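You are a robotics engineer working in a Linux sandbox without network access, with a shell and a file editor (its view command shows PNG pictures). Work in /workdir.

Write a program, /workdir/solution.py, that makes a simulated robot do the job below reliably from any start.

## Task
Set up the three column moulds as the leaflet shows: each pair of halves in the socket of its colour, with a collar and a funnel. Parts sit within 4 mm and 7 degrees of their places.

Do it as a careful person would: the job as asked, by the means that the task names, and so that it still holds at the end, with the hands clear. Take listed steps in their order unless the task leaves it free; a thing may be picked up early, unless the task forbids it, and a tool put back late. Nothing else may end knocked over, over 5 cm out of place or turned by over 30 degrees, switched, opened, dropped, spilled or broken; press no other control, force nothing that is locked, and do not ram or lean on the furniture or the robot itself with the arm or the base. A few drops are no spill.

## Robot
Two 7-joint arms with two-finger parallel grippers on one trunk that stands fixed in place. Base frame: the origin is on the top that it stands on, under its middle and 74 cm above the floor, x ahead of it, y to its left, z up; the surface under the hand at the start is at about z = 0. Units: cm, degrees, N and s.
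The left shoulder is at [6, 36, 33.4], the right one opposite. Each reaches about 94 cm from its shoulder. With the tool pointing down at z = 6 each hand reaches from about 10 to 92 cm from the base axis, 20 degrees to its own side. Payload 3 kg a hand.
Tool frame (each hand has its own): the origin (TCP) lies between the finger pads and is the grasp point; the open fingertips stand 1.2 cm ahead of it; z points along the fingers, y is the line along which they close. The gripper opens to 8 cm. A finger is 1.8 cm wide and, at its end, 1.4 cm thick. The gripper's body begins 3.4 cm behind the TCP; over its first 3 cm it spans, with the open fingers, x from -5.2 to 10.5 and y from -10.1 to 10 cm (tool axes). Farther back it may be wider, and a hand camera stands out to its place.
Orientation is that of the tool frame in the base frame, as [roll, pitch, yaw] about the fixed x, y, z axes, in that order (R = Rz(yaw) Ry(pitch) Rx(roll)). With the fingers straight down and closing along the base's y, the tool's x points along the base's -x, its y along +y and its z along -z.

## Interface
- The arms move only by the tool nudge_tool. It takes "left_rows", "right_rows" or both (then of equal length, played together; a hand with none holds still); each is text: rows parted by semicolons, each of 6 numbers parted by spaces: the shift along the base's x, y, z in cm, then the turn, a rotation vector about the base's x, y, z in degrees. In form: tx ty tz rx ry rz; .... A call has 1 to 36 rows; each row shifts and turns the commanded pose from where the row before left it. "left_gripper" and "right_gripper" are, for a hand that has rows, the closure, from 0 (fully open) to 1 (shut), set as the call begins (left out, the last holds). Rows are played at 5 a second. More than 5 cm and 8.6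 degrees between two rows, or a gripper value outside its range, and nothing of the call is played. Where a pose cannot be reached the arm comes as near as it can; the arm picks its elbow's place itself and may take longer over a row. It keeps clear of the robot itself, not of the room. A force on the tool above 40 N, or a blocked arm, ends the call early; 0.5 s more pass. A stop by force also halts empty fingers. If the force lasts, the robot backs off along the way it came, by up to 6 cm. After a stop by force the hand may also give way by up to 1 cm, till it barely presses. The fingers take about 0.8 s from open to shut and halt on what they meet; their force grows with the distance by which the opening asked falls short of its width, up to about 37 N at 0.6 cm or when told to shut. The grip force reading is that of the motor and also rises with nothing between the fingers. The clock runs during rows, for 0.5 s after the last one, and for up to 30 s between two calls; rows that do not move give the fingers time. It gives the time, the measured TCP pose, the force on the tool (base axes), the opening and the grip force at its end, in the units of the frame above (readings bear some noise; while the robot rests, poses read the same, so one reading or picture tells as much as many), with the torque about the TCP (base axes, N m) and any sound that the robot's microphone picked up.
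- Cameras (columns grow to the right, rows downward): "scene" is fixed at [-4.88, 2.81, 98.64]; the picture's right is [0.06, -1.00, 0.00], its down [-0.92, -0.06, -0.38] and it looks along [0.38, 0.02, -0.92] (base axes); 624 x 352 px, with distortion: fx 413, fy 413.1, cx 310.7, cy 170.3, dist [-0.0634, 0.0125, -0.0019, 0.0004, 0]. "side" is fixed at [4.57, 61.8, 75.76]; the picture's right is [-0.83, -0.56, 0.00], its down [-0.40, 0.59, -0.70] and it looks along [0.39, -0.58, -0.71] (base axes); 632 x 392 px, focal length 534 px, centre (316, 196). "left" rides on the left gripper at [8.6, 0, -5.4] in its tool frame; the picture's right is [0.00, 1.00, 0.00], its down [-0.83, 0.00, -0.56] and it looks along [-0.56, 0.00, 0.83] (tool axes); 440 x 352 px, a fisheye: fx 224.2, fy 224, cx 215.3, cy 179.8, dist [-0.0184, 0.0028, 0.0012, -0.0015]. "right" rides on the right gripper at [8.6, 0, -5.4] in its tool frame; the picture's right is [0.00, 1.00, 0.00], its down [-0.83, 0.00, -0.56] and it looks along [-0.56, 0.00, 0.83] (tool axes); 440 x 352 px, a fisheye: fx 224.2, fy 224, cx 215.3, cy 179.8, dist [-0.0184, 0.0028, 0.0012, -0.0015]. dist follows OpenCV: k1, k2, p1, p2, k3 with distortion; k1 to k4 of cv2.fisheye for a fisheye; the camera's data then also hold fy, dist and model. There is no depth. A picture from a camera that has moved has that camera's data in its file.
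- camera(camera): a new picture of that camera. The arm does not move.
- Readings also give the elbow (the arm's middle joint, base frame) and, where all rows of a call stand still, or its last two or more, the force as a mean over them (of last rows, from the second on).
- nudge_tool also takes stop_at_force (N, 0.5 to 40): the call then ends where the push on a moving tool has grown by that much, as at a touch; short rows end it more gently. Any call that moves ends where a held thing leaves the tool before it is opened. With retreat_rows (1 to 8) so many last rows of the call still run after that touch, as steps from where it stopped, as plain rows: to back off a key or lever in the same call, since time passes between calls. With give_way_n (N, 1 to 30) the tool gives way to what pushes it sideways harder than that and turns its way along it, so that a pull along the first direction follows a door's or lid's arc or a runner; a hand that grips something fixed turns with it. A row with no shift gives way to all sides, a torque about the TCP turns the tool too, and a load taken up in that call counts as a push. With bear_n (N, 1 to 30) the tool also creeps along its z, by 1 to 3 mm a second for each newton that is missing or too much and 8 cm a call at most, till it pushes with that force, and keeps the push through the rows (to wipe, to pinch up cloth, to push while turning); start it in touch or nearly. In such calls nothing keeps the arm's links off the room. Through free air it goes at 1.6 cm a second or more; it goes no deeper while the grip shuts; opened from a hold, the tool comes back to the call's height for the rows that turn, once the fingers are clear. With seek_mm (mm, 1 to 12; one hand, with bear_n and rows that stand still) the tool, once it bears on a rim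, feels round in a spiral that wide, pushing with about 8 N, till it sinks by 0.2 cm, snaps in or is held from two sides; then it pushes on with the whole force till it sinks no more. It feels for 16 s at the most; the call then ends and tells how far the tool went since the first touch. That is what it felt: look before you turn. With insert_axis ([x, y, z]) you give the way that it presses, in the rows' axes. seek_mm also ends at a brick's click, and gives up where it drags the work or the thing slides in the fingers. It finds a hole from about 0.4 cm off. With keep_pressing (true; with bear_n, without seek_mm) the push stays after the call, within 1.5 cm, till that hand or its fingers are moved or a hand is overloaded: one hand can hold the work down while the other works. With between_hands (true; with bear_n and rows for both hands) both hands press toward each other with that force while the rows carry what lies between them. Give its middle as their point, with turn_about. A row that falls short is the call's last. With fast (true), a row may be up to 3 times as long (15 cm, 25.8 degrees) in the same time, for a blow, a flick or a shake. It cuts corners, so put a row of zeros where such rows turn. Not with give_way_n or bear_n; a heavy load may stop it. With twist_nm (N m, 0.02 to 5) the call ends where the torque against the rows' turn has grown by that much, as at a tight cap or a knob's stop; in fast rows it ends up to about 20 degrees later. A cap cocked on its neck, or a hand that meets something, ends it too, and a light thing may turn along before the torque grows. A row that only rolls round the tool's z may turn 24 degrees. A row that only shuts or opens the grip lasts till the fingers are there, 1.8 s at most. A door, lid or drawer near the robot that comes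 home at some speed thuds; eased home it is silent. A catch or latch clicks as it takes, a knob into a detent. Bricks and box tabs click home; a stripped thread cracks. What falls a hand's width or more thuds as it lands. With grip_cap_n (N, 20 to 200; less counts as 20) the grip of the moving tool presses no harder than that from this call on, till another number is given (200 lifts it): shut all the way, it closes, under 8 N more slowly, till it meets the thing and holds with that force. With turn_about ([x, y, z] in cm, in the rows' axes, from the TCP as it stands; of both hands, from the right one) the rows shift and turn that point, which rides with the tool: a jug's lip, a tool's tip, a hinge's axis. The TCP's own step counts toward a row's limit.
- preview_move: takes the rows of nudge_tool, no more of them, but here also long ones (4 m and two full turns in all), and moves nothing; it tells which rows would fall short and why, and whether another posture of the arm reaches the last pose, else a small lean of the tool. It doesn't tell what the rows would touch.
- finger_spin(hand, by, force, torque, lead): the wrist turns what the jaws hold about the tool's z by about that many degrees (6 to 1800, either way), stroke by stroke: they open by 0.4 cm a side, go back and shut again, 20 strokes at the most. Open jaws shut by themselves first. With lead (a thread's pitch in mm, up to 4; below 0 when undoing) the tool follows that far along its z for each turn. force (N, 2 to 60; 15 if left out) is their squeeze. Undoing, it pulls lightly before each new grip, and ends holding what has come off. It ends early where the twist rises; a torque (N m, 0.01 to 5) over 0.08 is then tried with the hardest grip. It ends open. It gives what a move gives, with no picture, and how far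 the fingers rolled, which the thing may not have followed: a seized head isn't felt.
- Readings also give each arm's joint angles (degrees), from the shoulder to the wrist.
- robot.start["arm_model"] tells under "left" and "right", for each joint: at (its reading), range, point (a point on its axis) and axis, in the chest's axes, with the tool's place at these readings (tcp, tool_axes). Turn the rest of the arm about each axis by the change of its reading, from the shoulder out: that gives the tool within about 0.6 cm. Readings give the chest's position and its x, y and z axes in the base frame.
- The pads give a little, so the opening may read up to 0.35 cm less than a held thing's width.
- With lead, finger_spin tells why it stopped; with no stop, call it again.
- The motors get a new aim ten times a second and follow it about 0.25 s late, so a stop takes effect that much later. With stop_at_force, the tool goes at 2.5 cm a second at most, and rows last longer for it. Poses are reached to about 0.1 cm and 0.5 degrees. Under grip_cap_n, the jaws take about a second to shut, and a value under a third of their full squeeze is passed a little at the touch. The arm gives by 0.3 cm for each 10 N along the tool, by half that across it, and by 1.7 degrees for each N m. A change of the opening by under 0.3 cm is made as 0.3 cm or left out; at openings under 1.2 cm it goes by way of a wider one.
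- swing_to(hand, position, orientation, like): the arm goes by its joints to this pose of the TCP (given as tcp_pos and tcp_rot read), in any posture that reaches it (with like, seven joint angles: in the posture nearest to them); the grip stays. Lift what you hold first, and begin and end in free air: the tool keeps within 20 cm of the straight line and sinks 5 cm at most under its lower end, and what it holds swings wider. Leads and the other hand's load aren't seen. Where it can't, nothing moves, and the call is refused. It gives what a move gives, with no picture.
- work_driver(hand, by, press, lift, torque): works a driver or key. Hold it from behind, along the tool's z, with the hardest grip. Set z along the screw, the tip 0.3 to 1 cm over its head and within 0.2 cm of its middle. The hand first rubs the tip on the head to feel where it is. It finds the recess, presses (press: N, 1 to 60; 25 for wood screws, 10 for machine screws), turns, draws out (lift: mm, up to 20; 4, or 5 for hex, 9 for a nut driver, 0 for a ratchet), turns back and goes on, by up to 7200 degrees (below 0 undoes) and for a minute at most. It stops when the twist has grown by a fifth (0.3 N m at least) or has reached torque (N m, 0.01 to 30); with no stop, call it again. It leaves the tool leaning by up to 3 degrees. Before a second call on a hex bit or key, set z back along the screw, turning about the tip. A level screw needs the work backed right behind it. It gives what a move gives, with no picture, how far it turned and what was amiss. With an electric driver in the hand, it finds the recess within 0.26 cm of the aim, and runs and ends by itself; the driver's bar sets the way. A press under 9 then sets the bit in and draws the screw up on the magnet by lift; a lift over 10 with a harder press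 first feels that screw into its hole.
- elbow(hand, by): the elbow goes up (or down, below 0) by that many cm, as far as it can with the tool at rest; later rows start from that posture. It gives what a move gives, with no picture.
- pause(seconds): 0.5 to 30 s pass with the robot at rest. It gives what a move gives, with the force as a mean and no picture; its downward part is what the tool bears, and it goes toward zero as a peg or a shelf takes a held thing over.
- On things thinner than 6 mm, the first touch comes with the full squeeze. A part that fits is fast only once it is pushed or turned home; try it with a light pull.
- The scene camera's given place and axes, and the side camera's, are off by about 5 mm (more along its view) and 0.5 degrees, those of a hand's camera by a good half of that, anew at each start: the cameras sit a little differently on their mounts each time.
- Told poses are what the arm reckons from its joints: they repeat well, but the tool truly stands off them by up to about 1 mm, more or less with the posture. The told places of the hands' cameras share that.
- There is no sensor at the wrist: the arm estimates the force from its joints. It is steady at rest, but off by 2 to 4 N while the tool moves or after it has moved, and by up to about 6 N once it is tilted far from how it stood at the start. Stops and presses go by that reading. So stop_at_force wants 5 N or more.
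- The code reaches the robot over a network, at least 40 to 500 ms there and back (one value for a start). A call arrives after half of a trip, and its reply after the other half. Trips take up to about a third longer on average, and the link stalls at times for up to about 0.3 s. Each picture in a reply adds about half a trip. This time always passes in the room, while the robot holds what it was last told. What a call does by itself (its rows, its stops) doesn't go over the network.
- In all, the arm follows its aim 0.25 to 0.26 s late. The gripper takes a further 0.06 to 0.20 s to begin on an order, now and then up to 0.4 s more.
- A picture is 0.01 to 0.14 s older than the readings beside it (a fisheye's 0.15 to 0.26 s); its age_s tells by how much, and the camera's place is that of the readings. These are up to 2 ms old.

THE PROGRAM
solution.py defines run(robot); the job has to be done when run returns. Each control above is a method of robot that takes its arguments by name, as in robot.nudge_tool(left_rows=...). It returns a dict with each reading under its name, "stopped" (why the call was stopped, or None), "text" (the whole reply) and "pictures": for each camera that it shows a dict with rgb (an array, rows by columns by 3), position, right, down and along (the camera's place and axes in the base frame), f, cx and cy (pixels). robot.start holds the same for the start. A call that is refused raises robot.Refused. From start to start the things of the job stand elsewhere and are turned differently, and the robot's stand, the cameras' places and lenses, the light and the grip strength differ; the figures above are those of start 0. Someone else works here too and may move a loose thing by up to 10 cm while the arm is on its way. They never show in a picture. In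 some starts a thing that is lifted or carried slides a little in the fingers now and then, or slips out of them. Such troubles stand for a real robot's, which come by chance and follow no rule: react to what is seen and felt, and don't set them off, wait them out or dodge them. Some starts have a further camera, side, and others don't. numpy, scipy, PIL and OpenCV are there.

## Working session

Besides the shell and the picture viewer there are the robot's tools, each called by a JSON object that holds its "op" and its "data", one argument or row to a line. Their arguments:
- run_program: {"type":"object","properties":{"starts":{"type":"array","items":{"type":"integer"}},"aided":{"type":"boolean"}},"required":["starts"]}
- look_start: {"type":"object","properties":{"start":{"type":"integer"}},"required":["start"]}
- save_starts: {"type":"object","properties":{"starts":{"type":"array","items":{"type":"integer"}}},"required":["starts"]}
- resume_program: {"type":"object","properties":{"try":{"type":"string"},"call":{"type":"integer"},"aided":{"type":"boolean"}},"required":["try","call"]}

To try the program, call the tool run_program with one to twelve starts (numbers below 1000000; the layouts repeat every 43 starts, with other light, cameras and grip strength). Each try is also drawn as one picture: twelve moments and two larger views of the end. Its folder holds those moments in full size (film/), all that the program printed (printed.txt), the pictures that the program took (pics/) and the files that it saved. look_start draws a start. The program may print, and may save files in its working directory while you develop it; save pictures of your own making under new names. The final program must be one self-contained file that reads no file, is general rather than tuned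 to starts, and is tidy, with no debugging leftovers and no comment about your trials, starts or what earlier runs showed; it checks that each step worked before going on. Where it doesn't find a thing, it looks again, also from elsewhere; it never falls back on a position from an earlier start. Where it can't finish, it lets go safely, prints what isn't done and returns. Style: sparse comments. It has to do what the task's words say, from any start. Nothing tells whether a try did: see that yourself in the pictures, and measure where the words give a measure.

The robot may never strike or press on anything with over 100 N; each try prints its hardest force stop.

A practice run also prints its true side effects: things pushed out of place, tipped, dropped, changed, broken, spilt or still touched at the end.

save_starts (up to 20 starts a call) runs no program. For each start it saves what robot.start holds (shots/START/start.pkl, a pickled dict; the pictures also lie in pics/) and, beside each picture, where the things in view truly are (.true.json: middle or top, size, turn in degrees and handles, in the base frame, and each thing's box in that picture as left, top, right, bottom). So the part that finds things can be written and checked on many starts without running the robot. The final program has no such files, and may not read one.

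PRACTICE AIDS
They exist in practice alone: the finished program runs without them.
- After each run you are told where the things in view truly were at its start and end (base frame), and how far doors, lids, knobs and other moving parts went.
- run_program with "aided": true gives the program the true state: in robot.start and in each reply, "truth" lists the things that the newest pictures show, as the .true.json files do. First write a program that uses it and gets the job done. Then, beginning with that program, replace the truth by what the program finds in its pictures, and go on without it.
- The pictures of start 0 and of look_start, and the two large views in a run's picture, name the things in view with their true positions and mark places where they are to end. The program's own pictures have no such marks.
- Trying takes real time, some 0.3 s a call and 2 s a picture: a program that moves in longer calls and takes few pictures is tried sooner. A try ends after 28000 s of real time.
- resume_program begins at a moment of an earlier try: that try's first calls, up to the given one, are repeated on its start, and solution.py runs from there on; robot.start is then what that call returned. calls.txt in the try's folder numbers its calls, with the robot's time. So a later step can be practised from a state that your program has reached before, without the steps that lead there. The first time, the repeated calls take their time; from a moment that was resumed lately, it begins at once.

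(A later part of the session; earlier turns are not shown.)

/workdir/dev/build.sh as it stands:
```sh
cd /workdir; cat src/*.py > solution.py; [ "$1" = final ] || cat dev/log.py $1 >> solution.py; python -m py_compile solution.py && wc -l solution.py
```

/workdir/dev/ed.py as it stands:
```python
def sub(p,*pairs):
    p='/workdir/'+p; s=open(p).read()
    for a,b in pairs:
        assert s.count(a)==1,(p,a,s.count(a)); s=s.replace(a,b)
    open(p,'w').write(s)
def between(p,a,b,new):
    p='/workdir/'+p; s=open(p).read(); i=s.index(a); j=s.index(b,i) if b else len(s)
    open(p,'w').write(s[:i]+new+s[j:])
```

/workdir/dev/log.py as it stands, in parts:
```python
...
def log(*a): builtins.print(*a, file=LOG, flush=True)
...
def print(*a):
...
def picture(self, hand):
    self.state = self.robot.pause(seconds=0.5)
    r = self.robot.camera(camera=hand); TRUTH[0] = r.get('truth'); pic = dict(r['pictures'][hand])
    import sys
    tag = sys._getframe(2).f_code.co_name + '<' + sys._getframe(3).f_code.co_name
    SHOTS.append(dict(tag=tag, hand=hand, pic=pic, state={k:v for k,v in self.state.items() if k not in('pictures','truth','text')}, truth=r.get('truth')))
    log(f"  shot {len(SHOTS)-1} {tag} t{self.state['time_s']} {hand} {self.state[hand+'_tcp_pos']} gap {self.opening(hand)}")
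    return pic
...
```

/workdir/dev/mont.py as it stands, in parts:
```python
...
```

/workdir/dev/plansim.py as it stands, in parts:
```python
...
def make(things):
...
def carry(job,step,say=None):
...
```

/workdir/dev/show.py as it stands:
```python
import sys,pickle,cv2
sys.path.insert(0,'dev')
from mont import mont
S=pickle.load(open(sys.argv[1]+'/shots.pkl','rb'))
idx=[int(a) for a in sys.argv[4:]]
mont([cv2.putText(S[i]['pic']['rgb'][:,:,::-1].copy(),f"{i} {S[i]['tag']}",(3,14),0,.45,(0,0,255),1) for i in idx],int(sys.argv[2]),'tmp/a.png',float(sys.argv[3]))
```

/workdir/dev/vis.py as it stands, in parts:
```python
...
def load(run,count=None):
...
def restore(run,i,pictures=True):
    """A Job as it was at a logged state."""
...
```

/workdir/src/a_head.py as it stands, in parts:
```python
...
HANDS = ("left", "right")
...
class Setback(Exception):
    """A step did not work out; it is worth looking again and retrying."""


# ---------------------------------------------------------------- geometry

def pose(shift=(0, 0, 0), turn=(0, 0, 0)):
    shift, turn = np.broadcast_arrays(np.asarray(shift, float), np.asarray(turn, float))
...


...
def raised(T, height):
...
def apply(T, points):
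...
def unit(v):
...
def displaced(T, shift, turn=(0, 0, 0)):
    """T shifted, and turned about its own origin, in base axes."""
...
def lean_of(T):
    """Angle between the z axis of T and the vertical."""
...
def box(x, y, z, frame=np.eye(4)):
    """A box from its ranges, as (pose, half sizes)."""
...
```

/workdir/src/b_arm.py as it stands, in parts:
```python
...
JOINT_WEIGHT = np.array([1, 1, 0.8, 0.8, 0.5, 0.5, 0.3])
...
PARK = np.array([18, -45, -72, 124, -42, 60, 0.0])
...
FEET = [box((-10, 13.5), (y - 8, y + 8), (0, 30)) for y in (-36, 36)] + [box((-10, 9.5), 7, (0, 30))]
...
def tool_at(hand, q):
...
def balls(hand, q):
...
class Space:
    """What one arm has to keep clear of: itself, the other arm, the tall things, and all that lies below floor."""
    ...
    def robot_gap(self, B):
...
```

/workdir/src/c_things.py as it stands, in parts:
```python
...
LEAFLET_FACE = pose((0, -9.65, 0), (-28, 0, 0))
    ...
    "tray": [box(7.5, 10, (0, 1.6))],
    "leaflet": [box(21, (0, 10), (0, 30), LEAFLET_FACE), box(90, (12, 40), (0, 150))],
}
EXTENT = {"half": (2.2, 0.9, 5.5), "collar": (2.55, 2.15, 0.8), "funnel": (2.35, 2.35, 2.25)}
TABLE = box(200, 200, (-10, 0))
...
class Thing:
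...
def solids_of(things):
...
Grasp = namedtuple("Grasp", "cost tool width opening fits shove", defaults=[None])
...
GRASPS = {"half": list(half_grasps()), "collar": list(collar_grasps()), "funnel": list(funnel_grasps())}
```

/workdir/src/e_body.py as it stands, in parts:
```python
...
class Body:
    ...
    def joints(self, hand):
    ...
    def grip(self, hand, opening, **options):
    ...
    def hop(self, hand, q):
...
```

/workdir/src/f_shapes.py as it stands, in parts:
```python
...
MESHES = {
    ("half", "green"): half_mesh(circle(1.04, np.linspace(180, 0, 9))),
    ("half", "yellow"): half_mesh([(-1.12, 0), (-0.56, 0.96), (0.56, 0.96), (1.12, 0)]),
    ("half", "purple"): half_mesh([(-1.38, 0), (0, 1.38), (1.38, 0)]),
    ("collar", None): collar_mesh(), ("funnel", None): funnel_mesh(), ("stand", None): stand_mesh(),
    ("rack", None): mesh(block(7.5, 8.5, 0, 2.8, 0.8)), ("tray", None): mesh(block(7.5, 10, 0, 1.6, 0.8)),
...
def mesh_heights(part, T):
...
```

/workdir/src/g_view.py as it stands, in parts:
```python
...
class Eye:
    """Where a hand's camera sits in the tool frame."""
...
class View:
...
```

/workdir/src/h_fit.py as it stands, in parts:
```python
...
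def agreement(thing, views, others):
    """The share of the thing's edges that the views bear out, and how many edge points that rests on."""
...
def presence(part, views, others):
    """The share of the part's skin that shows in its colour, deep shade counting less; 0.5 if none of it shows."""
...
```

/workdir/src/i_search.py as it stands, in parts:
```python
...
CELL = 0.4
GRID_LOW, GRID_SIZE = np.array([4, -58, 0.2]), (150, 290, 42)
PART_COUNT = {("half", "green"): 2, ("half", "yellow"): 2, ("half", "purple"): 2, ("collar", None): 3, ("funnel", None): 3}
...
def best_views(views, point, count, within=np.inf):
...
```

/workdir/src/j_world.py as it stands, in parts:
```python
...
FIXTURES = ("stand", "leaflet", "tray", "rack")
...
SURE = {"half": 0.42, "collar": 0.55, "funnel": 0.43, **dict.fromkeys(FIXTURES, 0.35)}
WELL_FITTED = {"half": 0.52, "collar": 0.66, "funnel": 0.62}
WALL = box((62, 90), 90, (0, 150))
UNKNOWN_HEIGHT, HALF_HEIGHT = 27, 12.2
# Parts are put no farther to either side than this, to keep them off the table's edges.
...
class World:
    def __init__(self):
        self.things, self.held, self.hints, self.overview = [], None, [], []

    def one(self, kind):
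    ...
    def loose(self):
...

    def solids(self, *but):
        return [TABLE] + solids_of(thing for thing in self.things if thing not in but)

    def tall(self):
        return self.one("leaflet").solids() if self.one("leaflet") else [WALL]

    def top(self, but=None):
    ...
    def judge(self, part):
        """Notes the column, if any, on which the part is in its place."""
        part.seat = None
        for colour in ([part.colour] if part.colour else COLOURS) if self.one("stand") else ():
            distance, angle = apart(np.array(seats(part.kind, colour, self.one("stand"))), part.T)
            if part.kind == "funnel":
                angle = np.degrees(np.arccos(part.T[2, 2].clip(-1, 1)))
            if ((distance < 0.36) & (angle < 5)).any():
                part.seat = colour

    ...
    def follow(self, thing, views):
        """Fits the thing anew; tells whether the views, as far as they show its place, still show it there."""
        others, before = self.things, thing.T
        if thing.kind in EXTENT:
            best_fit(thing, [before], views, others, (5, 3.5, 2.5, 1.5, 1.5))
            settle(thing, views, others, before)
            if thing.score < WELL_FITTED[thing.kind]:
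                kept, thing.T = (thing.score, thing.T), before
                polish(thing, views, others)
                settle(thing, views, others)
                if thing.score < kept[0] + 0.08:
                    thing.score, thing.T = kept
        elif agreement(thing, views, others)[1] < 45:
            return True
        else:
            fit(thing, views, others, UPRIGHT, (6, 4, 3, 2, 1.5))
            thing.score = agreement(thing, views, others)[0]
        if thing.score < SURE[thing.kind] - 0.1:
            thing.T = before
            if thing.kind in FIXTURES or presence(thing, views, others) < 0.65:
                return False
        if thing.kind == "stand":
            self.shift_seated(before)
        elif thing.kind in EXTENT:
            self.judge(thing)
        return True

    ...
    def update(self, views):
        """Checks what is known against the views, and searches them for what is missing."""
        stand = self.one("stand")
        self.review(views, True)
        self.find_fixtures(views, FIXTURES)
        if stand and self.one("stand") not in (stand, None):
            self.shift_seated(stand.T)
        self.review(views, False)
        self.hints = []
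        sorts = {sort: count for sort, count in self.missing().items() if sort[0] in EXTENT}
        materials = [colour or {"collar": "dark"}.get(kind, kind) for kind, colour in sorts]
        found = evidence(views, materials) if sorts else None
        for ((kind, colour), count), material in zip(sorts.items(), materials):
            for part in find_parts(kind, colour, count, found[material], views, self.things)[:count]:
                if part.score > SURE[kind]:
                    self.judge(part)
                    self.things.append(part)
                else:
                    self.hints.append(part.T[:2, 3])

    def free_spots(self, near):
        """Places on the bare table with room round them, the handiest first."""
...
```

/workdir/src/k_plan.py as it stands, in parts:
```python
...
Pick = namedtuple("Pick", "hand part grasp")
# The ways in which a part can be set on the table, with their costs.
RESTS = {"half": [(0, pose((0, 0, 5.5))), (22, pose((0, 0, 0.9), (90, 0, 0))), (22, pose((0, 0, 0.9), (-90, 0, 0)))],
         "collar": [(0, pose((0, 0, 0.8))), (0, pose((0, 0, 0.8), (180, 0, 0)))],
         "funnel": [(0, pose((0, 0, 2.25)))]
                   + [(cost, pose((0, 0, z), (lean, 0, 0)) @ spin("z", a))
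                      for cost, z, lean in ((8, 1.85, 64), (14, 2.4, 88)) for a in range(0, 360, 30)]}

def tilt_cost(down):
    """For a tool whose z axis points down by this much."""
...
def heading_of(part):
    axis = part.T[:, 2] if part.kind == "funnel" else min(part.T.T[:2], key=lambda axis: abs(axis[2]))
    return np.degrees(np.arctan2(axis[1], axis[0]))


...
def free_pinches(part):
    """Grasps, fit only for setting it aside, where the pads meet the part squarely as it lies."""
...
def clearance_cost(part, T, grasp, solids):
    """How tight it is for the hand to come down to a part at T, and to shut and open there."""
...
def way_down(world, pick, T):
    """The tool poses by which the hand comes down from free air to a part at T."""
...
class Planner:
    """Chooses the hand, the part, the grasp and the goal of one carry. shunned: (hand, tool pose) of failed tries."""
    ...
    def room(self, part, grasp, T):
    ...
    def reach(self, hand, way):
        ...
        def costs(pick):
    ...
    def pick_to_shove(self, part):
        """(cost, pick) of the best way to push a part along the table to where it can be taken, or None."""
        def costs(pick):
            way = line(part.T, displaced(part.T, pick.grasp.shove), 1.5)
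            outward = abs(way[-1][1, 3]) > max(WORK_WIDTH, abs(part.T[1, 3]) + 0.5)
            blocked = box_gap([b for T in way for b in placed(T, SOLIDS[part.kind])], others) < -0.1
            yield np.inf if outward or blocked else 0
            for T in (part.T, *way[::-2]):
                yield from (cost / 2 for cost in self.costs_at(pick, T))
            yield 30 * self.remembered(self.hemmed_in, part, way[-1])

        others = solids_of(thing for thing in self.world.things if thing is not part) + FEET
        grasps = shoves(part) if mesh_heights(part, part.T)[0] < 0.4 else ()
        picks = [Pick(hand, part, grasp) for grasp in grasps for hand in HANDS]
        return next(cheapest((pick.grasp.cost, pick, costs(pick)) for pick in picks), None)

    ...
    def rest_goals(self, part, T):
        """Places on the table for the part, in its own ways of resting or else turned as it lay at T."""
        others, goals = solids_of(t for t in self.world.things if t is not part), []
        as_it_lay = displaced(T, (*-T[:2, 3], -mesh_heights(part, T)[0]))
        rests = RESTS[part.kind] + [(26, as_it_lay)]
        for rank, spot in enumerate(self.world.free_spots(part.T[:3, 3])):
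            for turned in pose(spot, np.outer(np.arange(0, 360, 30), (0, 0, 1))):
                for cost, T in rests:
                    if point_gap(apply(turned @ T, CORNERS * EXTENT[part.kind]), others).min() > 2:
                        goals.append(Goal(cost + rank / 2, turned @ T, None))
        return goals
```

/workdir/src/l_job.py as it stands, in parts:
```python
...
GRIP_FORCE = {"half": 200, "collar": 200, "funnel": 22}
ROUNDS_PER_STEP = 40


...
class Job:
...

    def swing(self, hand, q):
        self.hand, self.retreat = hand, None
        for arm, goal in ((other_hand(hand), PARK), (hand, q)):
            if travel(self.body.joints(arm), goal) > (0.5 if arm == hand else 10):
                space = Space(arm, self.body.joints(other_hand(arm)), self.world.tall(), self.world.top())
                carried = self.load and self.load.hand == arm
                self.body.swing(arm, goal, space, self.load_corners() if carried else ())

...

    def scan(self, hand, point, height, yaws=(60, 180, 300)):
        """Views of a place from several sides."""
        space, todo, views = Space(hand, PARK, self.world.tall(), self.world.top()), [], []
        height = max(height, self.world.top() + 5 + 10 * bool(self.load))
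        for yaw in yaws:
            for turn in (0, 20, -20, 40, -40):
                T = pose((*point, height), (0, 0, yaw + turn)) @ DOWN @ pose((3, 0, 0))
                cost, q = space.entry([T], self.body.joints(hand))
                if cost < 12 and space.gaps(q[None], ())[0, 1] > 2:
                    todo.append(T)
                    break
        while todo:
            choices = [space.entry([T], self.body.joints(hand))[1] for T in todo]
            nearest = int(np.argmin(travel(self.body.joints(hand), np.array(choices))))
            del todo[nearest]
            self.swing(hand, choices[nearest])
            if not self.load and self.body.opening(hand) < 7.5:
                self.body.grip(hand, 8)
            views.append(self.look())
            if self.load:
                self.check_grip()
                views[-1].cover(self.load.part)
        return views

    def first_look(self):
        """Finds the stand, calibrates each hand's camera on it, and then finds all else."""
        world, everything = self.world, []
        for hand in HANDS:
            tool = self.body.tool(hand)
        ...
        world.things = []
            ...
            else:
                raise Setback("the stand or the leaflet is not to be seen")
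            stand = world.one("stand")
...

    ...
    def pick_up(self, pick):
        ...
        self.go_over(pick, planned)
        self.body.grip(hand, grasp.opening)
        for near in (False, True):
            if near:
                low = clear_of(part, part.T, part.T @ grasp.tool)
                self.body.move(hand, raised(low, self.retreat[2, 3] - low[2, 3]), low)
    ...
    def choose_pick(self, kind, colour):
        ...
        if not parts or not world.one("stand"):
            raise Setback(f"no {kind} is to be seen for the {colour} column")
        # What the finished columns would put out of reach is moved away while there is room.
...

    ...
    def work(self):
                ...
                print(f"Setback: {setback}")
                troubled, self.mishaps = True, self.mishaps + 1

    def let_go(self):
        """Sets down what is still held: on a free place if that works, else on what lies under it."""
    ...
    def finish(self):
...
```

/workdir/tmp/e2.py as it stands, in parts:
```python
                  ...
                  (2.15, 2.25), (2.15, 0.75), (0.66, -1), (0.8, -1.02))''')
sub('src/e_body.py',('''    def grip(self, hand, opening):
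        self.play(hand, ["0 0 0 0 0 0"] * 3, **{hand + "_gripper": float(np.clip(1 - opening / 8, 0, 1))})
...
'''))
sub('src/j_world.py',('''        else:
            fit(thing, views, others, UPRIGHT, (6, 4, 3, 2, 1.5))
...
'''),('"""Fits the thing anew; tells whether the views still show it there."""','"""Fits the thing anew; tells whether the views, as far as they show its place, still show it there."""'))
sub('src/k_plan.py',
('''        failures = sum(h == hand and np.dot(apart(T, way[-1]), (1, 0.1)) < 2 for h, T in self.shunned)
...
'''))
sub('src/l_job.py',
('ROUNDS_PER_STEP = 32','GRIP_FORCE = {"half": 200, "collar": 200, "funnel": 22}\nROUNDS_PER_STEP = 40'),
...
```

```bash
cd /workdir && python - <<'E'
import sys; sys.path.insert(0,'dev')
from ed import *
sub('src/i_search.py',("(150, 290, 42)","(170, 290, 42)"))
sub('src/j_world.py',
 ('''            if thing.kind in FIXTURES or presence(thing, views, others) < 0.65:
                return False
''','''            if thing.kind in FIXTURES or agreement(thing, views, others)[1] > 45 or presence(thing, views, others) < 0.65:
                return False
'''),
 ('''                if part.score > SURE[kind]:
                    self.judge(part)
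''','''                plain = part.T[2, 2] > 0.98 or len(best_views(views, part.T[:3, 3], 2, 29)) == 2
                if part.score > (SURE if plain else WELL_FITTED)[kind]:
                    self.judge(part)
'''))
sub('src/l_job.py',
 ('''            self.body.grip(hand, grasp.opening)
            raise Setback(f"the fingers did not shut on the {part}")
''','''            self.body.grip(hand, grasp.opening)
            self.world.things.remove(part)
            raise Setback(f"the fingers did not shut on the {part}")
'''))
between('src/e_body.py','    def swing(',None,'''    def swing(self, hand, goal, space, load=(), retries=3):
        """Goes to the posture goal by short joint moves; plans anew if the arm takes another posture on the way."""
        routes = (space.route(self.joints(hand), goal, load, self.rng) for _ in range(3))
        route = next((route for route in routes if route), None)
        if route is None:
            raise Setback(f"no clear way for the {hand} arm")
        hops = [q for a, b in itertools.pairwise([self.joints(hand)] + route)
                for q in np.linspace(a, b, int(np.abs((b - a) * JOINT_WEIGHT).max() / 45) + 2)[1:]]
        for q in hops[:-1]:
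            self.hop(hand, q)
            if retries and np.abs(balls(hand, q) - balls(hand, self.joints(hand))).max() > 8:
                return self.swing(hand, goal, space, load, retries - 1)
        self.hop(hand, goal)
''')
E
sed -n 1,62p src/b_arm.py | grep -n "JOINT_\|def balls" ; grep -h "HOP OFF" runs/02[0-7]_*/log.txt | python -c "
import sys,re; sys.path.insert(0,'dev')
from vis import *
out=[]
for l in sys.stdin:
    a,b=[np.array(x.split(),float) for x in re.findall(r'\[(.*?)\]',l)]
    out.append(round(float(np.abs(balls('left',a)-balls('left',b)).max()),1))
print(sorted(out))"; sh dev/build.sh; awk '$1>=560 && $1<566' runs/027_start235/calls.txt
```

```text
5:JOINT_LOW = np.array([-164, -99, -164, 6, -164, -33, -209.0])
6:JOINT_HIGH = np.array([164, 99, 164, 174, 164, 179, 119.0])
7:JOINT_SIGN = np.array([1, 1, 1, -1, 1, -1, 1.0])
8:JOINT_ZERO = np.array([0, 0, 0, 0, 0, 180, 0.0])
9:JOINT_WEIGHT = np.array([1, 1, 0.8, 0.8, 0.5, 0.5, 0.3])
62:    angles = np.radians(q * JOINT_SIGN + JOINT_ZERO)
[1.5, 1.5, 1.6, 1.6, 1.6, 1.6, 1.7, 1.7, 1.7, 1.9, 1.9, 1.9, 1.9, 1.9, 2.0, 2.0, 2.0, 2.2, 2.2, 2.2, 2.8, 2.9, 3.0, 3.0, 3.0, 3.0, 3.1, 3.1, 3.1, 3.1, 3.2, 3.3, 3.5, 3.9, 4.2, 4.6, 5.1, 5.7, 6.4, 6.5, 7.3, 10.9, 11.2, 13.5, 13.7, 13.8, 17.2, 20.2, 20.3, 20.8, 25.0, 26.2, 29.2, 29.4, 29.4, 34.3]
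2049 solution.py
560 954.3 s swing_to
561 956.4 s swing_to
562 958.3 s nudge_tool
563 959.5 s pause
564 959.7 s camera
565 963.4 s swing_to
```

```bash
cd /workdir && grep -h -A1 "HOP OFF" runs/02[0-7]_*/log.txt | python -c "
import sys,re; sys.path.insert(0,'dev')
from vis import *
L=sys.stdin.read().split('\n')
for i,l in enumerate(L):
    if 'HOP OFF' not in l: continue
    a,b=[np.array(x.split(),float) for x in re.findall(r'\[(.*?)\]',l)]
    d=np.abs(balls('left',a)-balls('left',b)).max()
    if d>8: print(a.round().astype(int),b.round().astype(int),round(d),[ (round(Space(h,PARK,[TABLE],0).robot_gap(balls(h,b[None]))[0],1), tool_at(h,b)[:3,3].round().astype(int).tolist()) for h in HANDS], L[i+1][:0])
" | sed 's/np.float64//g'
```

```text
[-55  27 120 146 -36  93 116] [ -2 -30  64 149  -1  77  79] 25 [((5.0), [26, 13, 24]), ((5.0), [26, -13, 24])] 
[-33  12 104 139 -24  70  71] [ -3 -10  73 140  -4  65  53] 11 [((4.3), [22, 0, 21]), ((4.3), [22, 0, 21])] 
[-75  38 135 155 -34  79 118] [ 13 -39  46 158  13  69  76] 26 [((8.0), [24, 13, 25]), ((8.0), [24, -13, 25])] 
[-69  23 112 139 -38  76  68] [-11 -14  50 141 -10  63  44] 13 [((14.9), [40, 14, 24]), ((14.9), [40, -14, 24])] 
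[-125   68  132  156  -44   85   98] [ -3 -45   1 160   0  65  57] 29 [((15.4), [37, 37, 32]), ((15.4), [37, -37, 32])] 
[-91  29  90 145 -29 100  27] [-65  -2  66 147 -12  90   5] 17 [((10.1), [30, 41, 20]), ((10.1), [30, -41, 20])] 
[-115   53  122  145  -37  105    7] [-35 -30  30 148  -1  85 -40] 34 [((11.4), [34, 41, 30]), ((11.4), [34, -41, 30])] 
[-69  24 112 139 -39  76  68] [-11 -14  50 141 -10  63  44] 14 [((14.9), [40, 14, 24]), ((14.9), [40, -14, 24])] 
[-125   69  132  156  -44   85   98] [ -3 -45   1 160   0  65  57] 29 [((15.4), [37, 37, 32]), ((15.4), [37, -37, 32])] 
[-69  23 112 139 -39  76  68] [-11 -14  50 141 -10  63  44] 14 [((14.9), [40, 14, 25]), ((14.9), [40, -14, 25])] 
[-125   68  132  157  -44   84   97] [ -3 -45   1 160   0  65  57] 29 [((15.4), [37, 37, 32]), ((15.4), [37, -37, 32])] 
[  17  -15   65  135  -18   84 -205] [ -15   25  104  131  -42  102 -180] 20 [((6.0), [19, 1, 29]), ((6.0), [19, -1, 29])] 
[ -13   56  103  141  -55  122 -178] [ -23   33  108  144  -47  105 -189] 11 [((7.7), [21, 9, 25]), ((7.7), [21, -9, 25])] 
[112 -66 -60 138 128 -33 -77] [ 59 -40 -28 160  60  24   7] 21 [((14.9), [41, 11, 37]), ((14.9), [41, -11, 37])] 
[ 141  -48  -58  122  112  -30 -206] [  77  -24  -15  139   71   12 -144] 20 [((15.9), [36, -9, 48]), ((15.9), [36, 9, 48])] 
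```

{"op": "resume_program", "data": {
  "try": "027_start235",
  "call": 563,
  "aided": true
}}

```text
start 235: the program ran to its end; ended at 6415 s after 2085 calls; force stops 0; side effects: none; picture: runs/028_start235/film.png
truly, at the start (base frame, cm): column stand middle [21.8, -2.4, 1.7], turned 16.0 degrees; green column half middle [21.9, 31.1, 6.3], turned -90.0 degrees; green column half middle [27.5, 23.9, 6.3], turned -90.0 degrees; column collar middle [21.9, -19.9, 2.4], turned -90.0 degrees; pouring funnel middle [18.3, -32.7, 2.3], turned -159.0 degrees; yellow column half middle [21.9, 23.9, 6.3], turned 90.0 degrees; yellow column half middle [33.1, 31.1, 6.3], turned -90.0 degrees; column collar middle [28.5, -19.9, 2.4], turned -90.0 degrees; pouring funnel middle [28.5, -27.3, 2.6], turned 90.0 degrees; purple column half middle [27.5, 31.1, 6.3], turned 90.0 degrees; purple column half middle [33.1, 23.9, 6.3], turned 90.0 degrees; column collar middle [35.1, -19.9, 2.4], turned -90.0 degrees; pouring funnel middle [35.1, -27.3, 2.6], turned 90.0 degrees; masking tape middle [61.5, -44.0, 1.3], turned 90.0 degrees; column mould leaflet middle [51.1, 6.6, 13.3], turned -92.0 degrees; ball of twine middle [63.0, 49.0, 3.5], turned 120.0 degrees
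truly, at the end (base frame, cm): 
Setback: no half is to be seen for the green column
Setback: no half is to be seen for the green column
Setback: no half is to be seen for the green column
Setback: no half is to be seen for the green column
Setback: no half is to be seen for the green column
Setback: no half is to be seen for the green column
```

```bash
cd /workdir; grep -m1 -A16 "^UPDATE" runs/028_start235/log.txt | cut -c1-330; grep "^UPDATE" runs/028_start235/log.txt | sed -n '2p;5p;9p' | cut -c1-250; ls -la runs/028_start235/shots.pkl; rm -rf runs/028_start235/pics; df -h . | tail -1
```

```text
UPDATE 16 views 25s missing {('half', 'green'): 2, ('half', 'yellow'): 2, ('half', 'purple'): 2, ('collar', None): 3, ('funnel', None): 3} hints [array([12.33, -6.21]), array([14.56, -4.21]), array([22.26, -3.98]), array([29.88, -0.76]), array([29.43,  2.23]), array([30.  , -0.03]), array([13.68, -4.74]), array([21.82, -2.47]), 
      stand [21.82 -2.47  0.  ] yaw 16.4 tilt 0.0 s0.61 
      leaflet [51.35  6.63 -0.  ] yaw -91.3 tilt 0.0 s0.63 
      tray [ 28.46 -23.51  -0.  ] yaw 89.9 tilt 0.0 s0.79 
      rack [27.51 27.48 -0.01] yaw 89.9 tilt 0.0 s0.83 
  shot 16 scan<survey t1125.2 right [10.81, -8.79, 20.01] gap 8.0
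  shot 17 scan<survey t1131.2 right [15.3, -6.19, 20.03] gap 8.0
  shot 18 scan<survey t1136.7 right [10.81, -3.6, 20.01] gap 8.0
    follow 5  rack [27.51 27.5  -0.01] yaw 89.8 tilt 0.0 s0.78  
    follow 5  tray [ 28.49 -23.51  -0.  ] yaw 90.0 tilt 0.0 s0.87  
    follow 5  leaflet [51.35  6.64  0.  ] yaw -91.3 tilt 0.0 s0.62  
    follow 5  stand [21.82 -2.47  0.  ] yaw 16.4 tilt 0.0 s0.60  
UPDATE 19 views 18s missing {('half', 'green'): 2, ('half', 'yellow'): 2, ('half', 'purple'): 2, ('collar', None): 3, ('funnel', None): 3} hints [array([15.62, -6.23]), array([22.27, -3.97]), array([29.76,  0.8 ]), array([61.33, 57.22]), array([29.99, -0.04]), array([13.69, -4.8 ]), array([ 60.6 , -29.61]), array([13.62, -4.76])
      stand [21.82 -2.47  0.  ] yaw 16.4 tilt 0.0 s0.60 
      leaflet [51.35  6.64  0.  ] yaw -91.3 tilt 0.0 s0.62 
      tray [ 28.49 -23.51  -0.  ] yaw 90.0 tilt 0.0 s0.87 
      rack [27.51 27.5  -0.01] yaw 89.8 tilt 0.0 s0.78 
UPDATE 19 views 18s missing {('half', 'green'): 2, ('half', 'yellow'): 2, ('half', 'purple'): 2, ('collar', None): 3, ('funnel', None): 3} hints [array([15.62, -6.23]), array([22.27, -3.97]), array([29.76,  0.8 ]), array([61.33, 57.22]), array([29.99
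UPDATE 28 views 20s missing {('half', 'green'): 2, ('half', 'yellow'): 2, ('half', 'purple'): 2, ('collar', None): 3, ('funnel', None): 3} hints [array([13.76, -4.  ]), array([21.22, -4.63]), array([29.76,  0.8 ]), array([60.58, 57.09]), array([29.99
UPDATE 40 views 24s missing {('half', 'green'): 2, ('half', 'yellow'): 2, ('half', 'purple'): 2, ('collar', None): 3, ('funnel', None): 3} hints [array([13.63, -3.62]), array([22.18, -2.92]), array([29.75,  0.79]), array([61.87, 56.66]), array([30.01
-rw-r--r-- 1 agent agent 257793547 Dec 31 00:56 runs/028_start235/shots.pkl
/dev/vda        252G  7.3G   74G   9% /
```

```bash
cd /workdir && rm runs/028_start235/shots.pkl && python - <<'E'
import sys; sys.path.insert(0,'dev')
from ed import *
sub('src/a_head.py',
 ('''    """A step did not work out; it is worth looking again and retrying."""
''','''    """A step did not work out; it is worth looking again and retrying."""


class Unseen(Setback):
    """A thing that is needed has not been found."""
'''))
sub('src/l_job.py',
 ('''raise Setback("the stand or the leaflet is not to be seen")''','''raise Unseen("the stand or the leaflet is not to be seen")'''),
 ('''raise Setback(f"no {kind} is to be seen for the {colour} column")''','''raise Unseen(f"no {kind} is to be seen for the {colour} column")'''),
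 ('''                troubled, self.mishaps = True, self.mishaps + 1
''','''                troubled, self.mishaps = True, self.mishaps + 1
                rounds[step] += ROUNDS_PER_SEARCH * isinstance(setback, Unseen)
'''),
 ("ROUNDS_PER_STEP = 40\n","ROUNDS_PER_STEP, ROUNDS_PER_SEARCH = 50, 8\n"),
 ('''    def scan(self, hand, point, height, yaws=(60, 180, 300)):
        """Views of a place from several sides."""
''','''    def scan(self, hand, point, height, yaws=None):
        """Views of a place from several sides; after each mishap, from other sides."""
'''),
 ('''        for yaw in yaws:
            for turn in''','''        for yaw in yaws or np.array([60, 180, 300]) + 50 * self.mishaps:
            for turn in'''))
sub('dev/log.py',
 ('''    self.state = self.robot.pause(seconds=0.5)
''','''    if time.time()-T0>2700: raise RuntimeError('dev time limit')
    self.state = self.robot.pause(seconds=0.5)
'''))
E
cat > dev/resume.py <<'E'
def _run(robot):
    run_,i=open('/workdir/tmp/resume.txt').read().split()
    S=pickle.load(open(f'/workdir/runs/{run_}/states.pkl','rb'))[int(i)]
    job=Job(robot)
    for s in pickle.load(open(f'/workdir/runs/{run_}/shots.pkl','rb'))[:16]:
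        h=s['hand'];T=pose(s['state'][h+'_tcp_pos']);T[:3,:3]=Rotation.from_euler('xyz',s['state'][h+'_tcp_rot'],degrees=True).as_matrix()
        e=job.eyes.setdefault(h,Eye(s['pic'],T)); e.T=S['eyes'][h]
        job.world.overview.append(View(s['pic'],e,T,s['state'][h+'_finger_gap']))
    for k,c,T,seat,score in S['things']:
        t=Thing(k,c,T); t.seat,t.score=seat,score; job.world.things.append(t)
    job.hand,job.shunned,job.origin=S['hand'],S['shunned'],S['origin']
    if S['load']:
        job.load=job.taken=Pick(S['load'][0],Thing(*S['load'][1]),Grasp(*S['load'][2])); job.world.held=job.load.part
    global T0; T0-=1700
    try: job.work()
    finally: job.finish()
E
echo "027_start235 32" > tmp/resume.txt; sh dev/build.sh dev/resume.py
```

```text
2071 solution.py
```

{"op": "resume_program", "data": {
  "try": "027_start235",
  "call": 563,
  "aided": true
}}

```text
start 235: the program ran to its end; ended at 1820 s after 249 calls; force stops 0; side effects: none; picture: runs/029_start235/film.png
truly, at the start (base frame, cm): column stand middle [21.8, -2.4, 1.7], turned 16.0 degrees; green column half middle [21.9, 31.1, 6.3], turned -90.0 degrees; green column half middle [27.5, 23.9, 6.3], turned -90.0 degrees; column collar middle [21.9, -19.9, 2.4], turned -90.0 degrees; pouring funnel middle [18.3, -32.7, 2.3], turned -159.0 degrees; yellow column half middle [21.9, 23.9, 6.3], turned 90.0 degrees; yellow column half middle [33.1, 31.1, 6.3], turned -90.0 degrees; column collar middle [28.5, -19.9, 2.4], turned -90.0 degrees; pouring funnel middle [28.5, -27.3, 2.6], turned 90.0 degrees; purple column half middle [27.5, 31.1, 6.3], turned 90.0 degrees; purple column half middle [33.1, 23.9, 6.3], turned 90.0 degrees; column collar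 middle [35.1, -19.9, 2.4], turned -90.0 degrees; pouring funnel middle [35.1, -27.3, 2.6], turned 90.0 degrees; masking tape middle [61.5, -44.0, 1.3], turned 90.0 degrees; column mould leaflet middle [51.1, 6.6, 13.3], turned -92.0 degrees; ball of twine middle [63.0, 49.0, 3.5], turned 120.0 degrees
truly, at the end (base frame, cm): 
Setback: the funnel has left the fingers
Setback: there is no way to take a funnel for the purple column
Setback: there is no way to take a funnel for the purple column
Setback: there is no way to take a funnel for the purple column
Setback: there is no way to take a funnel for the purple column
Setback: there is no way to take a funnel for the purple column
```

```bash
cd /workdir; grep "^UPDATE\|^      funnel\|^!!\|^state\|^END" runs/029_start235/log.txt | grep -v "green\|yellow" | cut -c1-150 | head -14; tail -4 runs/029_start235/log.txt; cat dev/plansim.py
```

```text
!! Setback: the funnel has left the fingers
state 0
UPDATE 3 views 3s missing {} hints [] 
      funnel [ 61.62 -29.44   2.25] yaw 144.2 tilt 180.0 s0.74 
state 1
!! Setback: there is no way to take a funnel for the purple column
state 2
UPDATE 3 views 0s missing {} hints [] 
      funnel [ 61.62 -29.43   2.25] yaw 144.1 tilt 180.0 s0.77 
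state 3
!! Setback: there is no way to take a funnel for the purple column
state 4
UPDATE 3 views 0s missing {} hints [] 
      funnel [ 61.65 -29.42   2.25] yaw 143.9 tilt 180.0 s0.73 
      funnel [21.94 -2.4  13.17] yaw 16.7 tilt 0.1 s0.52 yellow
      funnel [ 61.61 -29.39   2.25] yaw 147.7 tilt 180.0 s0.73 
!! Not done: the purple column's funnel
END real 2680
import sys,os; sys.path.insert(0,'/workdir/dev')
from vis import *
def layout(S):
    seen={}
    for f in glob.glob(f'/workdir/shots/{S}/pics/*.true.json'):
        d=json.load(open(f)); d=d if isinstance(d,list) else d.get('things',d)
        for t in d: seen[(t['name'],tuple(np.round(t['centre'],0)))]=t
    th=from_truth(seen.values())
    return th
class FakeBody:
    def __init__(s): s.q={h:PARK for h in HANDS}; s.rng=np.random.default_rng(0)
    def joints(s,h): return s.q[h]
    def swing(s,h,goal,space,load=()):
        if not any(space.route(s.q[h],goal,load,s.rng) for _ in range(3)): raise Setback('no route')
        s.q[h]=goal
def spots(self,near):
    return self._free(near)
def make(things):
    class R: start={}
    job=Job(R); job.body=FakeBody(); job.world.things=things; job.world.missing=lambda:Counter(); return job
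import vis
class AllTable:
    likeness={'table':np.ones((4,4),np.float32)}
    def project(s,p): return np.ones((len(p),2))
_bv=vis.best_views
vis.best_views=lambda views,*a:[AllTable()] if not views else _bv(views,*a)
def carry(job,step,say=None):
    t=time.time(); pick=job.choose_pick(*step); w=job.world
    if not isinstance(pick,Pick): raise Setback('push')
    job.go_over(pick,pick.part.T); job.shunned.pop()
    if pick.grasp.shove is not None:
        pick.part.T=displaced(pick.part.T,pick.grasp.shove); say.append(f'SHOVE {pick.grasp.shove} {time.time()-t:.0f}s'); return
    w.things.remove(pick.part); job.load,job.origin,w.held=pick,pick.part.T,pick.part
    pick.part.T=raised(pick.part.T,job.retreat[2,3]-(pick.part.T@pick.grasp.tool)[2,3])
    goal=job.choose_goal(step); job.go_over(pick,goal.T); goal.seat and job.shunned.pop()
    if say is not None: say.append(f"{pick.hand[0]} {pick.part} w{pick.grasp.width:.1f} c{pick.grasp.cost:.0f} lean{lean_of(job.origin@pick.grasp.tool):.0f}->{goal.seat or np.round(goal.T[:3,3])} {time.time()-t:.0f}s")
    pick.part.T,pick.part.seat=goal.T,goal.seat; w.things.append(pick.part); job.load=w.held=None
    return goal.seat

def clean(S,rng):
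    th=layout(S); out=[]
    for t in th:
        if t.kind=='leaflet': t.T=t.T.copy()
        if any(o.kind==t.kind and np.linalg.norm(o.T[:3,3]-t.T[:3,3])<1.2 for o in out): continue
        out.append(t)
    def add(kind,c,yaw): x=Thing(kind,None,pose((*c,0),(0,0,yaw))); x.tilt=0; out.append(x)
    if not any(t.kind=='rack' for t in out):
        P=np.array([t.T[:2,3] for t in out if t.kind=='half' and abs(t.T[2,3]-6.3)<.1]); add('rack',(P.min(0)+P.max(0))/2,90)
    if not any(t.kind=='tray' for t in out):
        L=[t for t in out if t.kind in('collar','funnel') and t.tilt<1 and abs(t.T[2,3]-(2.4 if t.kind=='collar' else 2.6))<.05]
        yaw=np.median([yaw_of(t.T)%180 for t in L]); R=spin('z',yaw-90)[:2,:2]
        P=np.array([R.T@t.T[:2,3]+(0,-3.6 if t.kind=='collar' else 3.8) for t in L]); add('tray',R@((P[:,0].min()+P[:,0].max())/2,np.median(P[:,1])),yaw)
    if not any(t.kind=='leaflet' for t in out): add('leaflet',(53.5,3),-89)
    for t in out:
        if t.tilt>15 and t.kind=='funnel':
            for k in range(50):
                t.T=pose(t.T[:3,3])@spin('z',rng.uniform(0,360))@spin('x',t.tilt)
                if point_gap(apply(t.T,MESHES['funnel',None].skin),solids_of(o for o in out if o is not t)).min()>.05: break
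        if t.tilt>15 and t.kind=='collar':
            T0=t.T; tray=[o for o in out if o.kind=='tray'][0]; d=t.T[:3,3]-tray.T[:3,3]; d=tray.T[:3,:3].T@d
            d=tray.T[:3,:3]@(np.sign(d)*(np.array([1,0,0]) if abs(d[0])-7.5>abs(d[1])-10 else np.array([0,1,0])))
            t.T=displaced(T0,(0,0,0),np.cross((0,0,1),d)*t.tilt)
    return out
```

```bash
cd /workdir && cat > tmp/r5.py <<'E'
import sys; sys.path.insert(0,'dev')
from plansim import *
job,_,S=restore('029_start235',1,False)
w=job.world; f=w.loose()[0]; P=Planner(w,job.body,[])
print(w.one('leaflet').T[:3,3], len(w.free_spots(f.T[:3,3])))
gs=GRASPS['funnel']+list(free_pinches(f)); print(len(gs)); c=Counter()
for g in gs:
    if not np.isfinite(tilt_cost(-f.T[2]@g.tool[:,2])): continue
    r=P.room(f,g,f.T)
    if not np.isfinite(r):
        tool=f.T@g.tool
        c['table' if np.isinf(clearance_cost(f,f.T,g,[TABLE])) else 'wall']+=1; continue
    c[tuple(bool(np.isfinite(P.reach(h,way_down(w,Pick(h,f,g),f.T)))) for h in HANDS), round(lean_of(f.T@g.tool))]+=1
print(c)
E
OMP_NUM_THREADS=1 python tmp/r5.py; grep -n "^def finger_boxes" -B6 -A8 src/*.py | cut -c1-170; python dev/show.py runs/029_start235 3 1.2 0 1 2
```

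```text
[51.42  6.6   0.  ] 7
618
Counter({'wall': 234, 'table': 180})
src/b_arm.py-37-LIMB = (BALL_LINK > 0) & (BALL_LINK < 6)
src/b_arm.py-38-WRIST = (BALL_LINK >= 4) & (LIMB | (np.hypot(*BALL_AT.T[:2]) < 2.5) & (BALL_AT[:, 2] < -3))
src/b_arm.py-39-HAND_BODY = [box(3.2, 10.2, (-13, -3.4)), box((3, 8), 1.5, (-12, -6.6)),
src/b_arm.py-40-             box(2.2, 2.3, (-2.6, 0), pose((8.6, 0, -5.4), (0, -34, 0)))]
src/b_arm.py-41-
src/b_arm.py-42-
src/b_arm.py:43:def finger_boxes(opening):
src/b_arm.py-44-    sides = spin("z", np.array([0, 180]))
src/b_arm.py-45-    return [box(width, (opening / 2, opening / 2 + thick), z, side) for side in sides
src/b_arm.py-46-            for width, thick, z in ((0.9, 1.4, (-0.6, 1.2)), (1.05, 2.1, (-2, -0.6)), (1.05, 2.7, (-3.4, -2)))]
src/b_arm.py-47-
src/b_arm.py-48-
src/b_arm.py-49-def link(index, angle):
src/b_arm.py-50-    a, d, twist = LINKS[index]
src/b_arm.py-51-    ct, st, c, s = np.cos(np.radians(twist)), np.sin(np.radians(twist)), np.cos(angle), np.sin(angle)
```

```bash
cd /workdir && python - <<'E'
import sys; sys.path.insert(0,'dev')
from ed import *
sub('src/c_things.py',("[box(21, (0, 10), (0, 30), LEAFLET_FACE), box(90, (12, 40), (0, 150))]","[box(21, (0, 10), (0, 30), LEAFLET_FACE)]"))
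sub('src/j_world.py',
 ("WALL = box((62, 90), 90, (0, 150))\n",""),
 ('''    def solids(self, *but):
        return [TABLE] + solids_of(thing for thing in self.things if thing not in but)

    def tall(self):
        return self.one("leaflet").solids() if self.one("leaflet") else [WALL]
''','''    def wall(self):
        """The nearest that the wall can be: some way behind the leaflet, and behind every part."""
        behind = [self.one("leaflet").T[0, 3] + 12 if self.one("leaflet") else 62]
        behind += [apply(part.T, MESHES[part.kind, part.colour].skin)[:, 0].max() + 0.8 for part in self.loose()]
        return box((max(behind), 100), 90, (0, 150))

    def solids(self, *but):
        return [TABLE, self.wall()] + solids_of(thing for thing in self.things if thing not in but)

    def tall(self):
        return [self.wall()] + solids_of(thing for thing in self.things if thing.kind == "leaflet")
'''))
sub('src/k_plan.py',
 ('''        others = solids_of(thing for thing in self.world.things if thing is not part) + FEET
''','''        others = solids_of(thing for thing in self.world.things if thing is not part) + FEET + [self.world.wall()]
'''))
E
cat >> tmp/r5.py <<'E'
job2=make(w.things); say=[]
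for i in range(5):
    if carry(job2,('funnel','purple'),say): break
print(say)
E
OMP_NUM_THREADS=1 python tmp/r5.py 2>&1 | cut -c1-600
```

```text
[51.42  6.6   0.  ] 7
618
Counter({'wall': 233, 'table': 180, ((True, True), 35): 1})
Traceback (most recent call last):
  File "/workdir/tmp/r5.py", line 17, in <module>
    if carry(job2,('funnel','purple'),say): break
       ~~~~~^^^^^^^^^^^^^^^^^^^^^^^^^^^^^^
  File "/workdir/dev/plansim.py", line 35, in carry
    goal=job.choose_goal(step); job.go_over(pick,goal.T); goal.seat and job.shunned.pop()
                                ~~~~~~~~~~~^^^^^^^^^^^^^
  File "<string>", line 1603, in go_over
  File "<string>", line 1591, in swing
  File "/workdir/dev/plansim.py", line 14, in swing
    if not any(space.route(s.q[h],goal,load,s.rng) for _ in range(3)): raise Setback('no route')
                                                                       ^^^^^^^^^^^^^^^^^^^^^^^^^
vis.Setback: no route
```

```bash
cd /workdir && python - <<'E'
import sys; sys.path.insert(0,'dev')
from ed import *
sub('src/j_world.py',
 ('''        behind = [self.one("leaflet").T[0, 3] + 12 if self.one("leaflet") else 62]
        behind += [apply(part.T, MESHES[part.kind, part.colour].skin)[:, 0].max() + 0.8 for part in self.loose()]
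        return box((max(behind), 100), 90, (0, 150))
''','''        usual = self.one("leaflet").T[0, 3] + 12 if self.one("leaflet") else 62
        return box((max(usual, self.farthest + 1), 100), 90, (0, 150))
'''),
 ("some way behind the leaflet, and behind every part.","some way behind the leaflet, and behind every part that was seen."),
 ('''        self.things, self.held, self.hints, self.overview = [], None, [], []
''','''        self.things, self.held, self.hints, self.overview, self.farthest = [], None, [], [], 0
'''),
 ('''        part.seat = None
        for colour in''','''        self.farthest = max(self.farthest, apply(part.T, MESHES[part.kind, part.colour].skin)[:, 0].max())
        part.seat = None
        for colour in'''))
sub('src/k_plan.py',
 ('''    return np.degrees(np.arctan2(axis[1], axis[0]))
''','''    return np.degrees(np.arctan2(axis[1], axis[0])) if abs(axis[2]) < 0.98 else 0
'''))
E
sed -i 's/^print(w.one/w.judge(f); P=Planner(w,job.body,[]); print(w.one/; s/^job2=make(w.things);/job2=make(w.things); job2.world.judge(f);/' tmp/r5.py; OMP_NUM_THREADS=1 python tmp/r5.py 2>&1 | cut -c1-600
```

```text
[51.42  6.6   0.  ] 7
656
Counter({'wall': 277, 'table': 173, ((False, True), 28): 2})
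['r funnel w1.6 c27 lean28->[ 44. -20.   2.] 10s', 'r funnel w4.6 c10 lean0->[ 44. -20.   2.] 18s', 'r funnel w4.6 c10 lean0->[ 44. -20.   2.] 18s', 'l funnel w4.6 c10 lean0->[ 44. -20.   2.] 18s', 'l funnel w4.6 c10 lean0->[ 44. -20.   2.] 17s']
```

```bash
cd /workdir && python - <<'E'
import sys; sys.path.insert(0,'dev')
from ed import *
sub('src/k_plan.py',
 ("((8, 1.85, 64), (14, 2.4, 88))","((8, 1.85, 64), (14, 2.4, 88), (22, 3.05, 112))"),
 ("# The ways in which a part can be set on the table, with their costs.\n",
  "# The ways in which a part can be set on the table, with their costs. A funnel tips from the last one onto its side.\n"))
E
cat > tmp/r6.py <<'E'
import sys; sys.path.insert(0,'dev')
from plansim import *
CASES={'funnel':[('down',(180,0,0))],'collar':[('edge x',(90,0,0)),('edge y',(0,90,0))],'half':[('flat',(90,0,0)),('flat2',(-90,0,0)),('side',(0,90,0)),('down',(180,0,0))]}
for kind in sys.argv[1:]:
  for name,turn in CASES[kind]:
    for xy,yaw in (((40,-33),20),((41,17),130)):
        job,_,S=restore('029_start235',1,False); th=job.world.things
        th[:]=[t for t in th if t.seat or t.kind not in EXTENT]
        order=['half','collar','funnel']
        th[:]=[t for t in th if not(t.seat and order.index(t.kind)>order.index(kind))]
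        if kind!='funnel': th.remove([t for t in th if t.kind==kind and t.seat=='purple'][0])
        p=Thing(kind,'purple' if kind=='half' else None,pose((*xy,0),(0,0,yaw))@pose(turn=turn)); p.T=raised(p.T,-mesh_heights(p,p.T)[0]); th.append(p)
        job=make(th); say=[]
        try:
            for i in range(4):
                if carry(job,(kind,'purple'),say): break
                say[-1]+=f' t{np.degrees(np.arccos(p.T[2,2].clip(-1,1))):.0f}'
                if kind=='funnel' and -.5<p.T[2,2]<-.2:
                    ax=unit(np.cross(p.T[:3,2],(0,0,1))); p.T=displaced(p.T,(0,0,1.85-p.T[2,3]),ax*48)
        except Setback as e: say.append('!!'+str(e))
        print(kind,name,xy,[s.split(' ',1)[0]+' '+s[s.index(' w')+1:] if '!!' not in s else s for s in say],flush=True)
E
export OMP_NUM_THREADS=1; (timeout 550 python tmp/r6.py funnel collar > tmp/o1 2>&1 &); timeout 550 python tmp/r6.py half > tmp/o2 2>&1; sleep 20; cat tmp/o1 tmp/o2 | cut -c1-260
```

```text
funnel down (40, -33) ['l w4.6 c10 lean0->[ 44. -24.   2.] 15s t180', 'l w4.6 c10 lean0->[ 44. -24.   2.] 16s t180', 'r w4.6 c10 lean0->[ 44. -24.   2.] 16s t180', 'r w4.6 c10 lean0->[ 44. -24.   2.] 21s t180']
funnel down (41, 17) ['l w4.6 c10 lean0->[34. 12.  2.] 39s t180', 'l w4.6 c10 lean0->[44. 34.  2.] 17s t180', 'l w4.6 c10 lean0->[44. 34.  2.] 30s t180', 'l w4.6 c10 lean0->[44. 34.  2.] 33s t180']
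collar edge x (40, -33) ['r w5.1 c5 lean50->purple 1s']
collar edge x (41, 17) ['l w5.1 c14 lean50->[ 34. -10.   2.] 25s t90', 'l w5.1 c6 lean40->purple 0s']
collar edge y (40, -33) ['r w4.3 c8 lean40->purple 1s']
collar edge y (41, 17) ['r w4.5 c22 lean50->[26. 12.  3.] 28s t90', 'l w4.3 c8 lean50->purple 1s']
half flat (40, -33) ['r w4.4 c6 lean40->purple 1s']
half flat (41, 17) ['!!there is no way to take a half for the purple column']
half flat2 (40, -33) ['r w4.4 c13 lean35->[ 44. -34.   6.] 12s t0', 'r w4.4 c1 lean0->purple 0s']
half flat2 (41, 17) ['!!there is no way to take a half for the purple column']
half side (40, -33) ['r w1.8 c13 lean35->[ 44. -34.   6.] 14s t0', 'r w4.4 c1 lean0->purple 1s']
half side (41, 17) ['r w2.2 c28 lean40->[18. 10.  6.] 11s t0', 'r w4.0 c3 lean0->purple 2s']
half down (40, -33) ['l w4.4 c10 lean0->[ 34. -10.   5.] 25s t180', 'l w4.4 c10 lean0->[ 34. -10.   5.] 25s t180', 'l w1.8 c10 lean0->[ 34. -10.   5.] 23s t180', 'l w1.8 c10 lean0->[ 34. -10.   5.] 24s t180']
half down (41, 17) ['r w4.4 c10 lean0->[26. 12.  6.] 30s t180', 'r w4.4 c10 lean0->[26. 12.  6.] 28s t180', 'r w4.4 c10 lean0->[26. 12.  6.] 29s t180', 'r w1.8 c10 lean0->[26. 12.  6.] 30s t180']
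```

```bash
cd /workdir && python - <<'E'
import sys; sys.path.insert(0,'dev')
from ed import *
sub('src/k_plan.py',
 ('''        rests = RESTS[part.kind] + [(26, as_it_lay)]
''','''        upside_down = part.kind != "collar" and T[2, 2] < -0.9
        rests = RESTS[part.kind] + [(70 if upside_down else 26, as_it_lay)]
'''))
E
sed -i 's/((41,17),130)/((35,10),130)/' tmp/r6.py
export OMP_NUM_THREADS=1; (timeout 550 python tmp/r6.py funnel > tmp/o1 2>&1;  python tmp/r5.py 2>&1 | tail -1 >> tmp/o1 &) & timeout 550 python tmp/r6.py half > tmp/o2 2>&1; wait; sleep 30; cat tmp/o1 tmp/o2 | cut -c1-260
```

```text
funnel down (40, -33) ['r w1.6 c13 lean35->[ 44. -34.   3.] 30s t112', 'r w4.7 c2 lean44->purple 0s']
funnel down (35, 10) ['r w1.7 c14 lean50->[26. 12.  3.] 33s t112', 'r w4.5 c10 lean0->[26. 12.  2.] 78s t64', 'r w4.7 c3 lean24->purple 1s']
['r funnel w1.6 c27 lean28->[ 44. -20.   3.] 11s', 'r funnel w4.8 c24 lean0->[ 44. -34.   2.] 54s', 'l funnel w4.7 c4 lean38->purple 1s']
half flat (40, -33) ['r w4.4 c6 lean40->purple 1s']
half flat (35, 10) ['r w4.4 c10 lean0->[18. 10.  1.] 23s t90', 'r w4.4 c6 lean40->purple 1s']
half flat2 (40, -33) ['r w4.4 c13 lean35->[ 44. -34.   6.] 12s t0', 'r w4.4 c1 lean0->purple 0s']
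half flat2 (35, 10) ['r w4.4 c6 lean0->[18. 10.  1.] 20s t90', 'r w4.4 c6 lean45->[18. 10.  6.] 5s t0', 'r w4.0 c3 lean0->purple 1s']
half side (40, -33) ['r w1.8 c13 lean35->[ 44. -34.   6.] 14s t0', 'r w4.4 c1 lean0->purple 1s']
half side (35, 10) ['r w1.8 c8 lean45->[18. 10.  6.] 6s t0', 'r w4.0 c3 lean0->purple 2s']
half down (40, -33) ['r w4.4 c13 lean35->[ 44. -34.   1.] 14s t90', 'r w4.4 c6 lean40->purple 1s']
half down (35, 10) ['r w4.4 c13 lean35->[26. 12.  6.] 24s t180', 'r w4.4 c13 lean35->[26. 12.  6.] 25s t180', 'r w4.4 c13 lean35->[26. 12.  6.] 27s t180', 'l w4.4 c13 lean35->[26. 12.  6.] 25s t180']
```

```bash
cd /workdir && sh dev/build.sh dev/resume.py
```

```text
2077 solution.py
```

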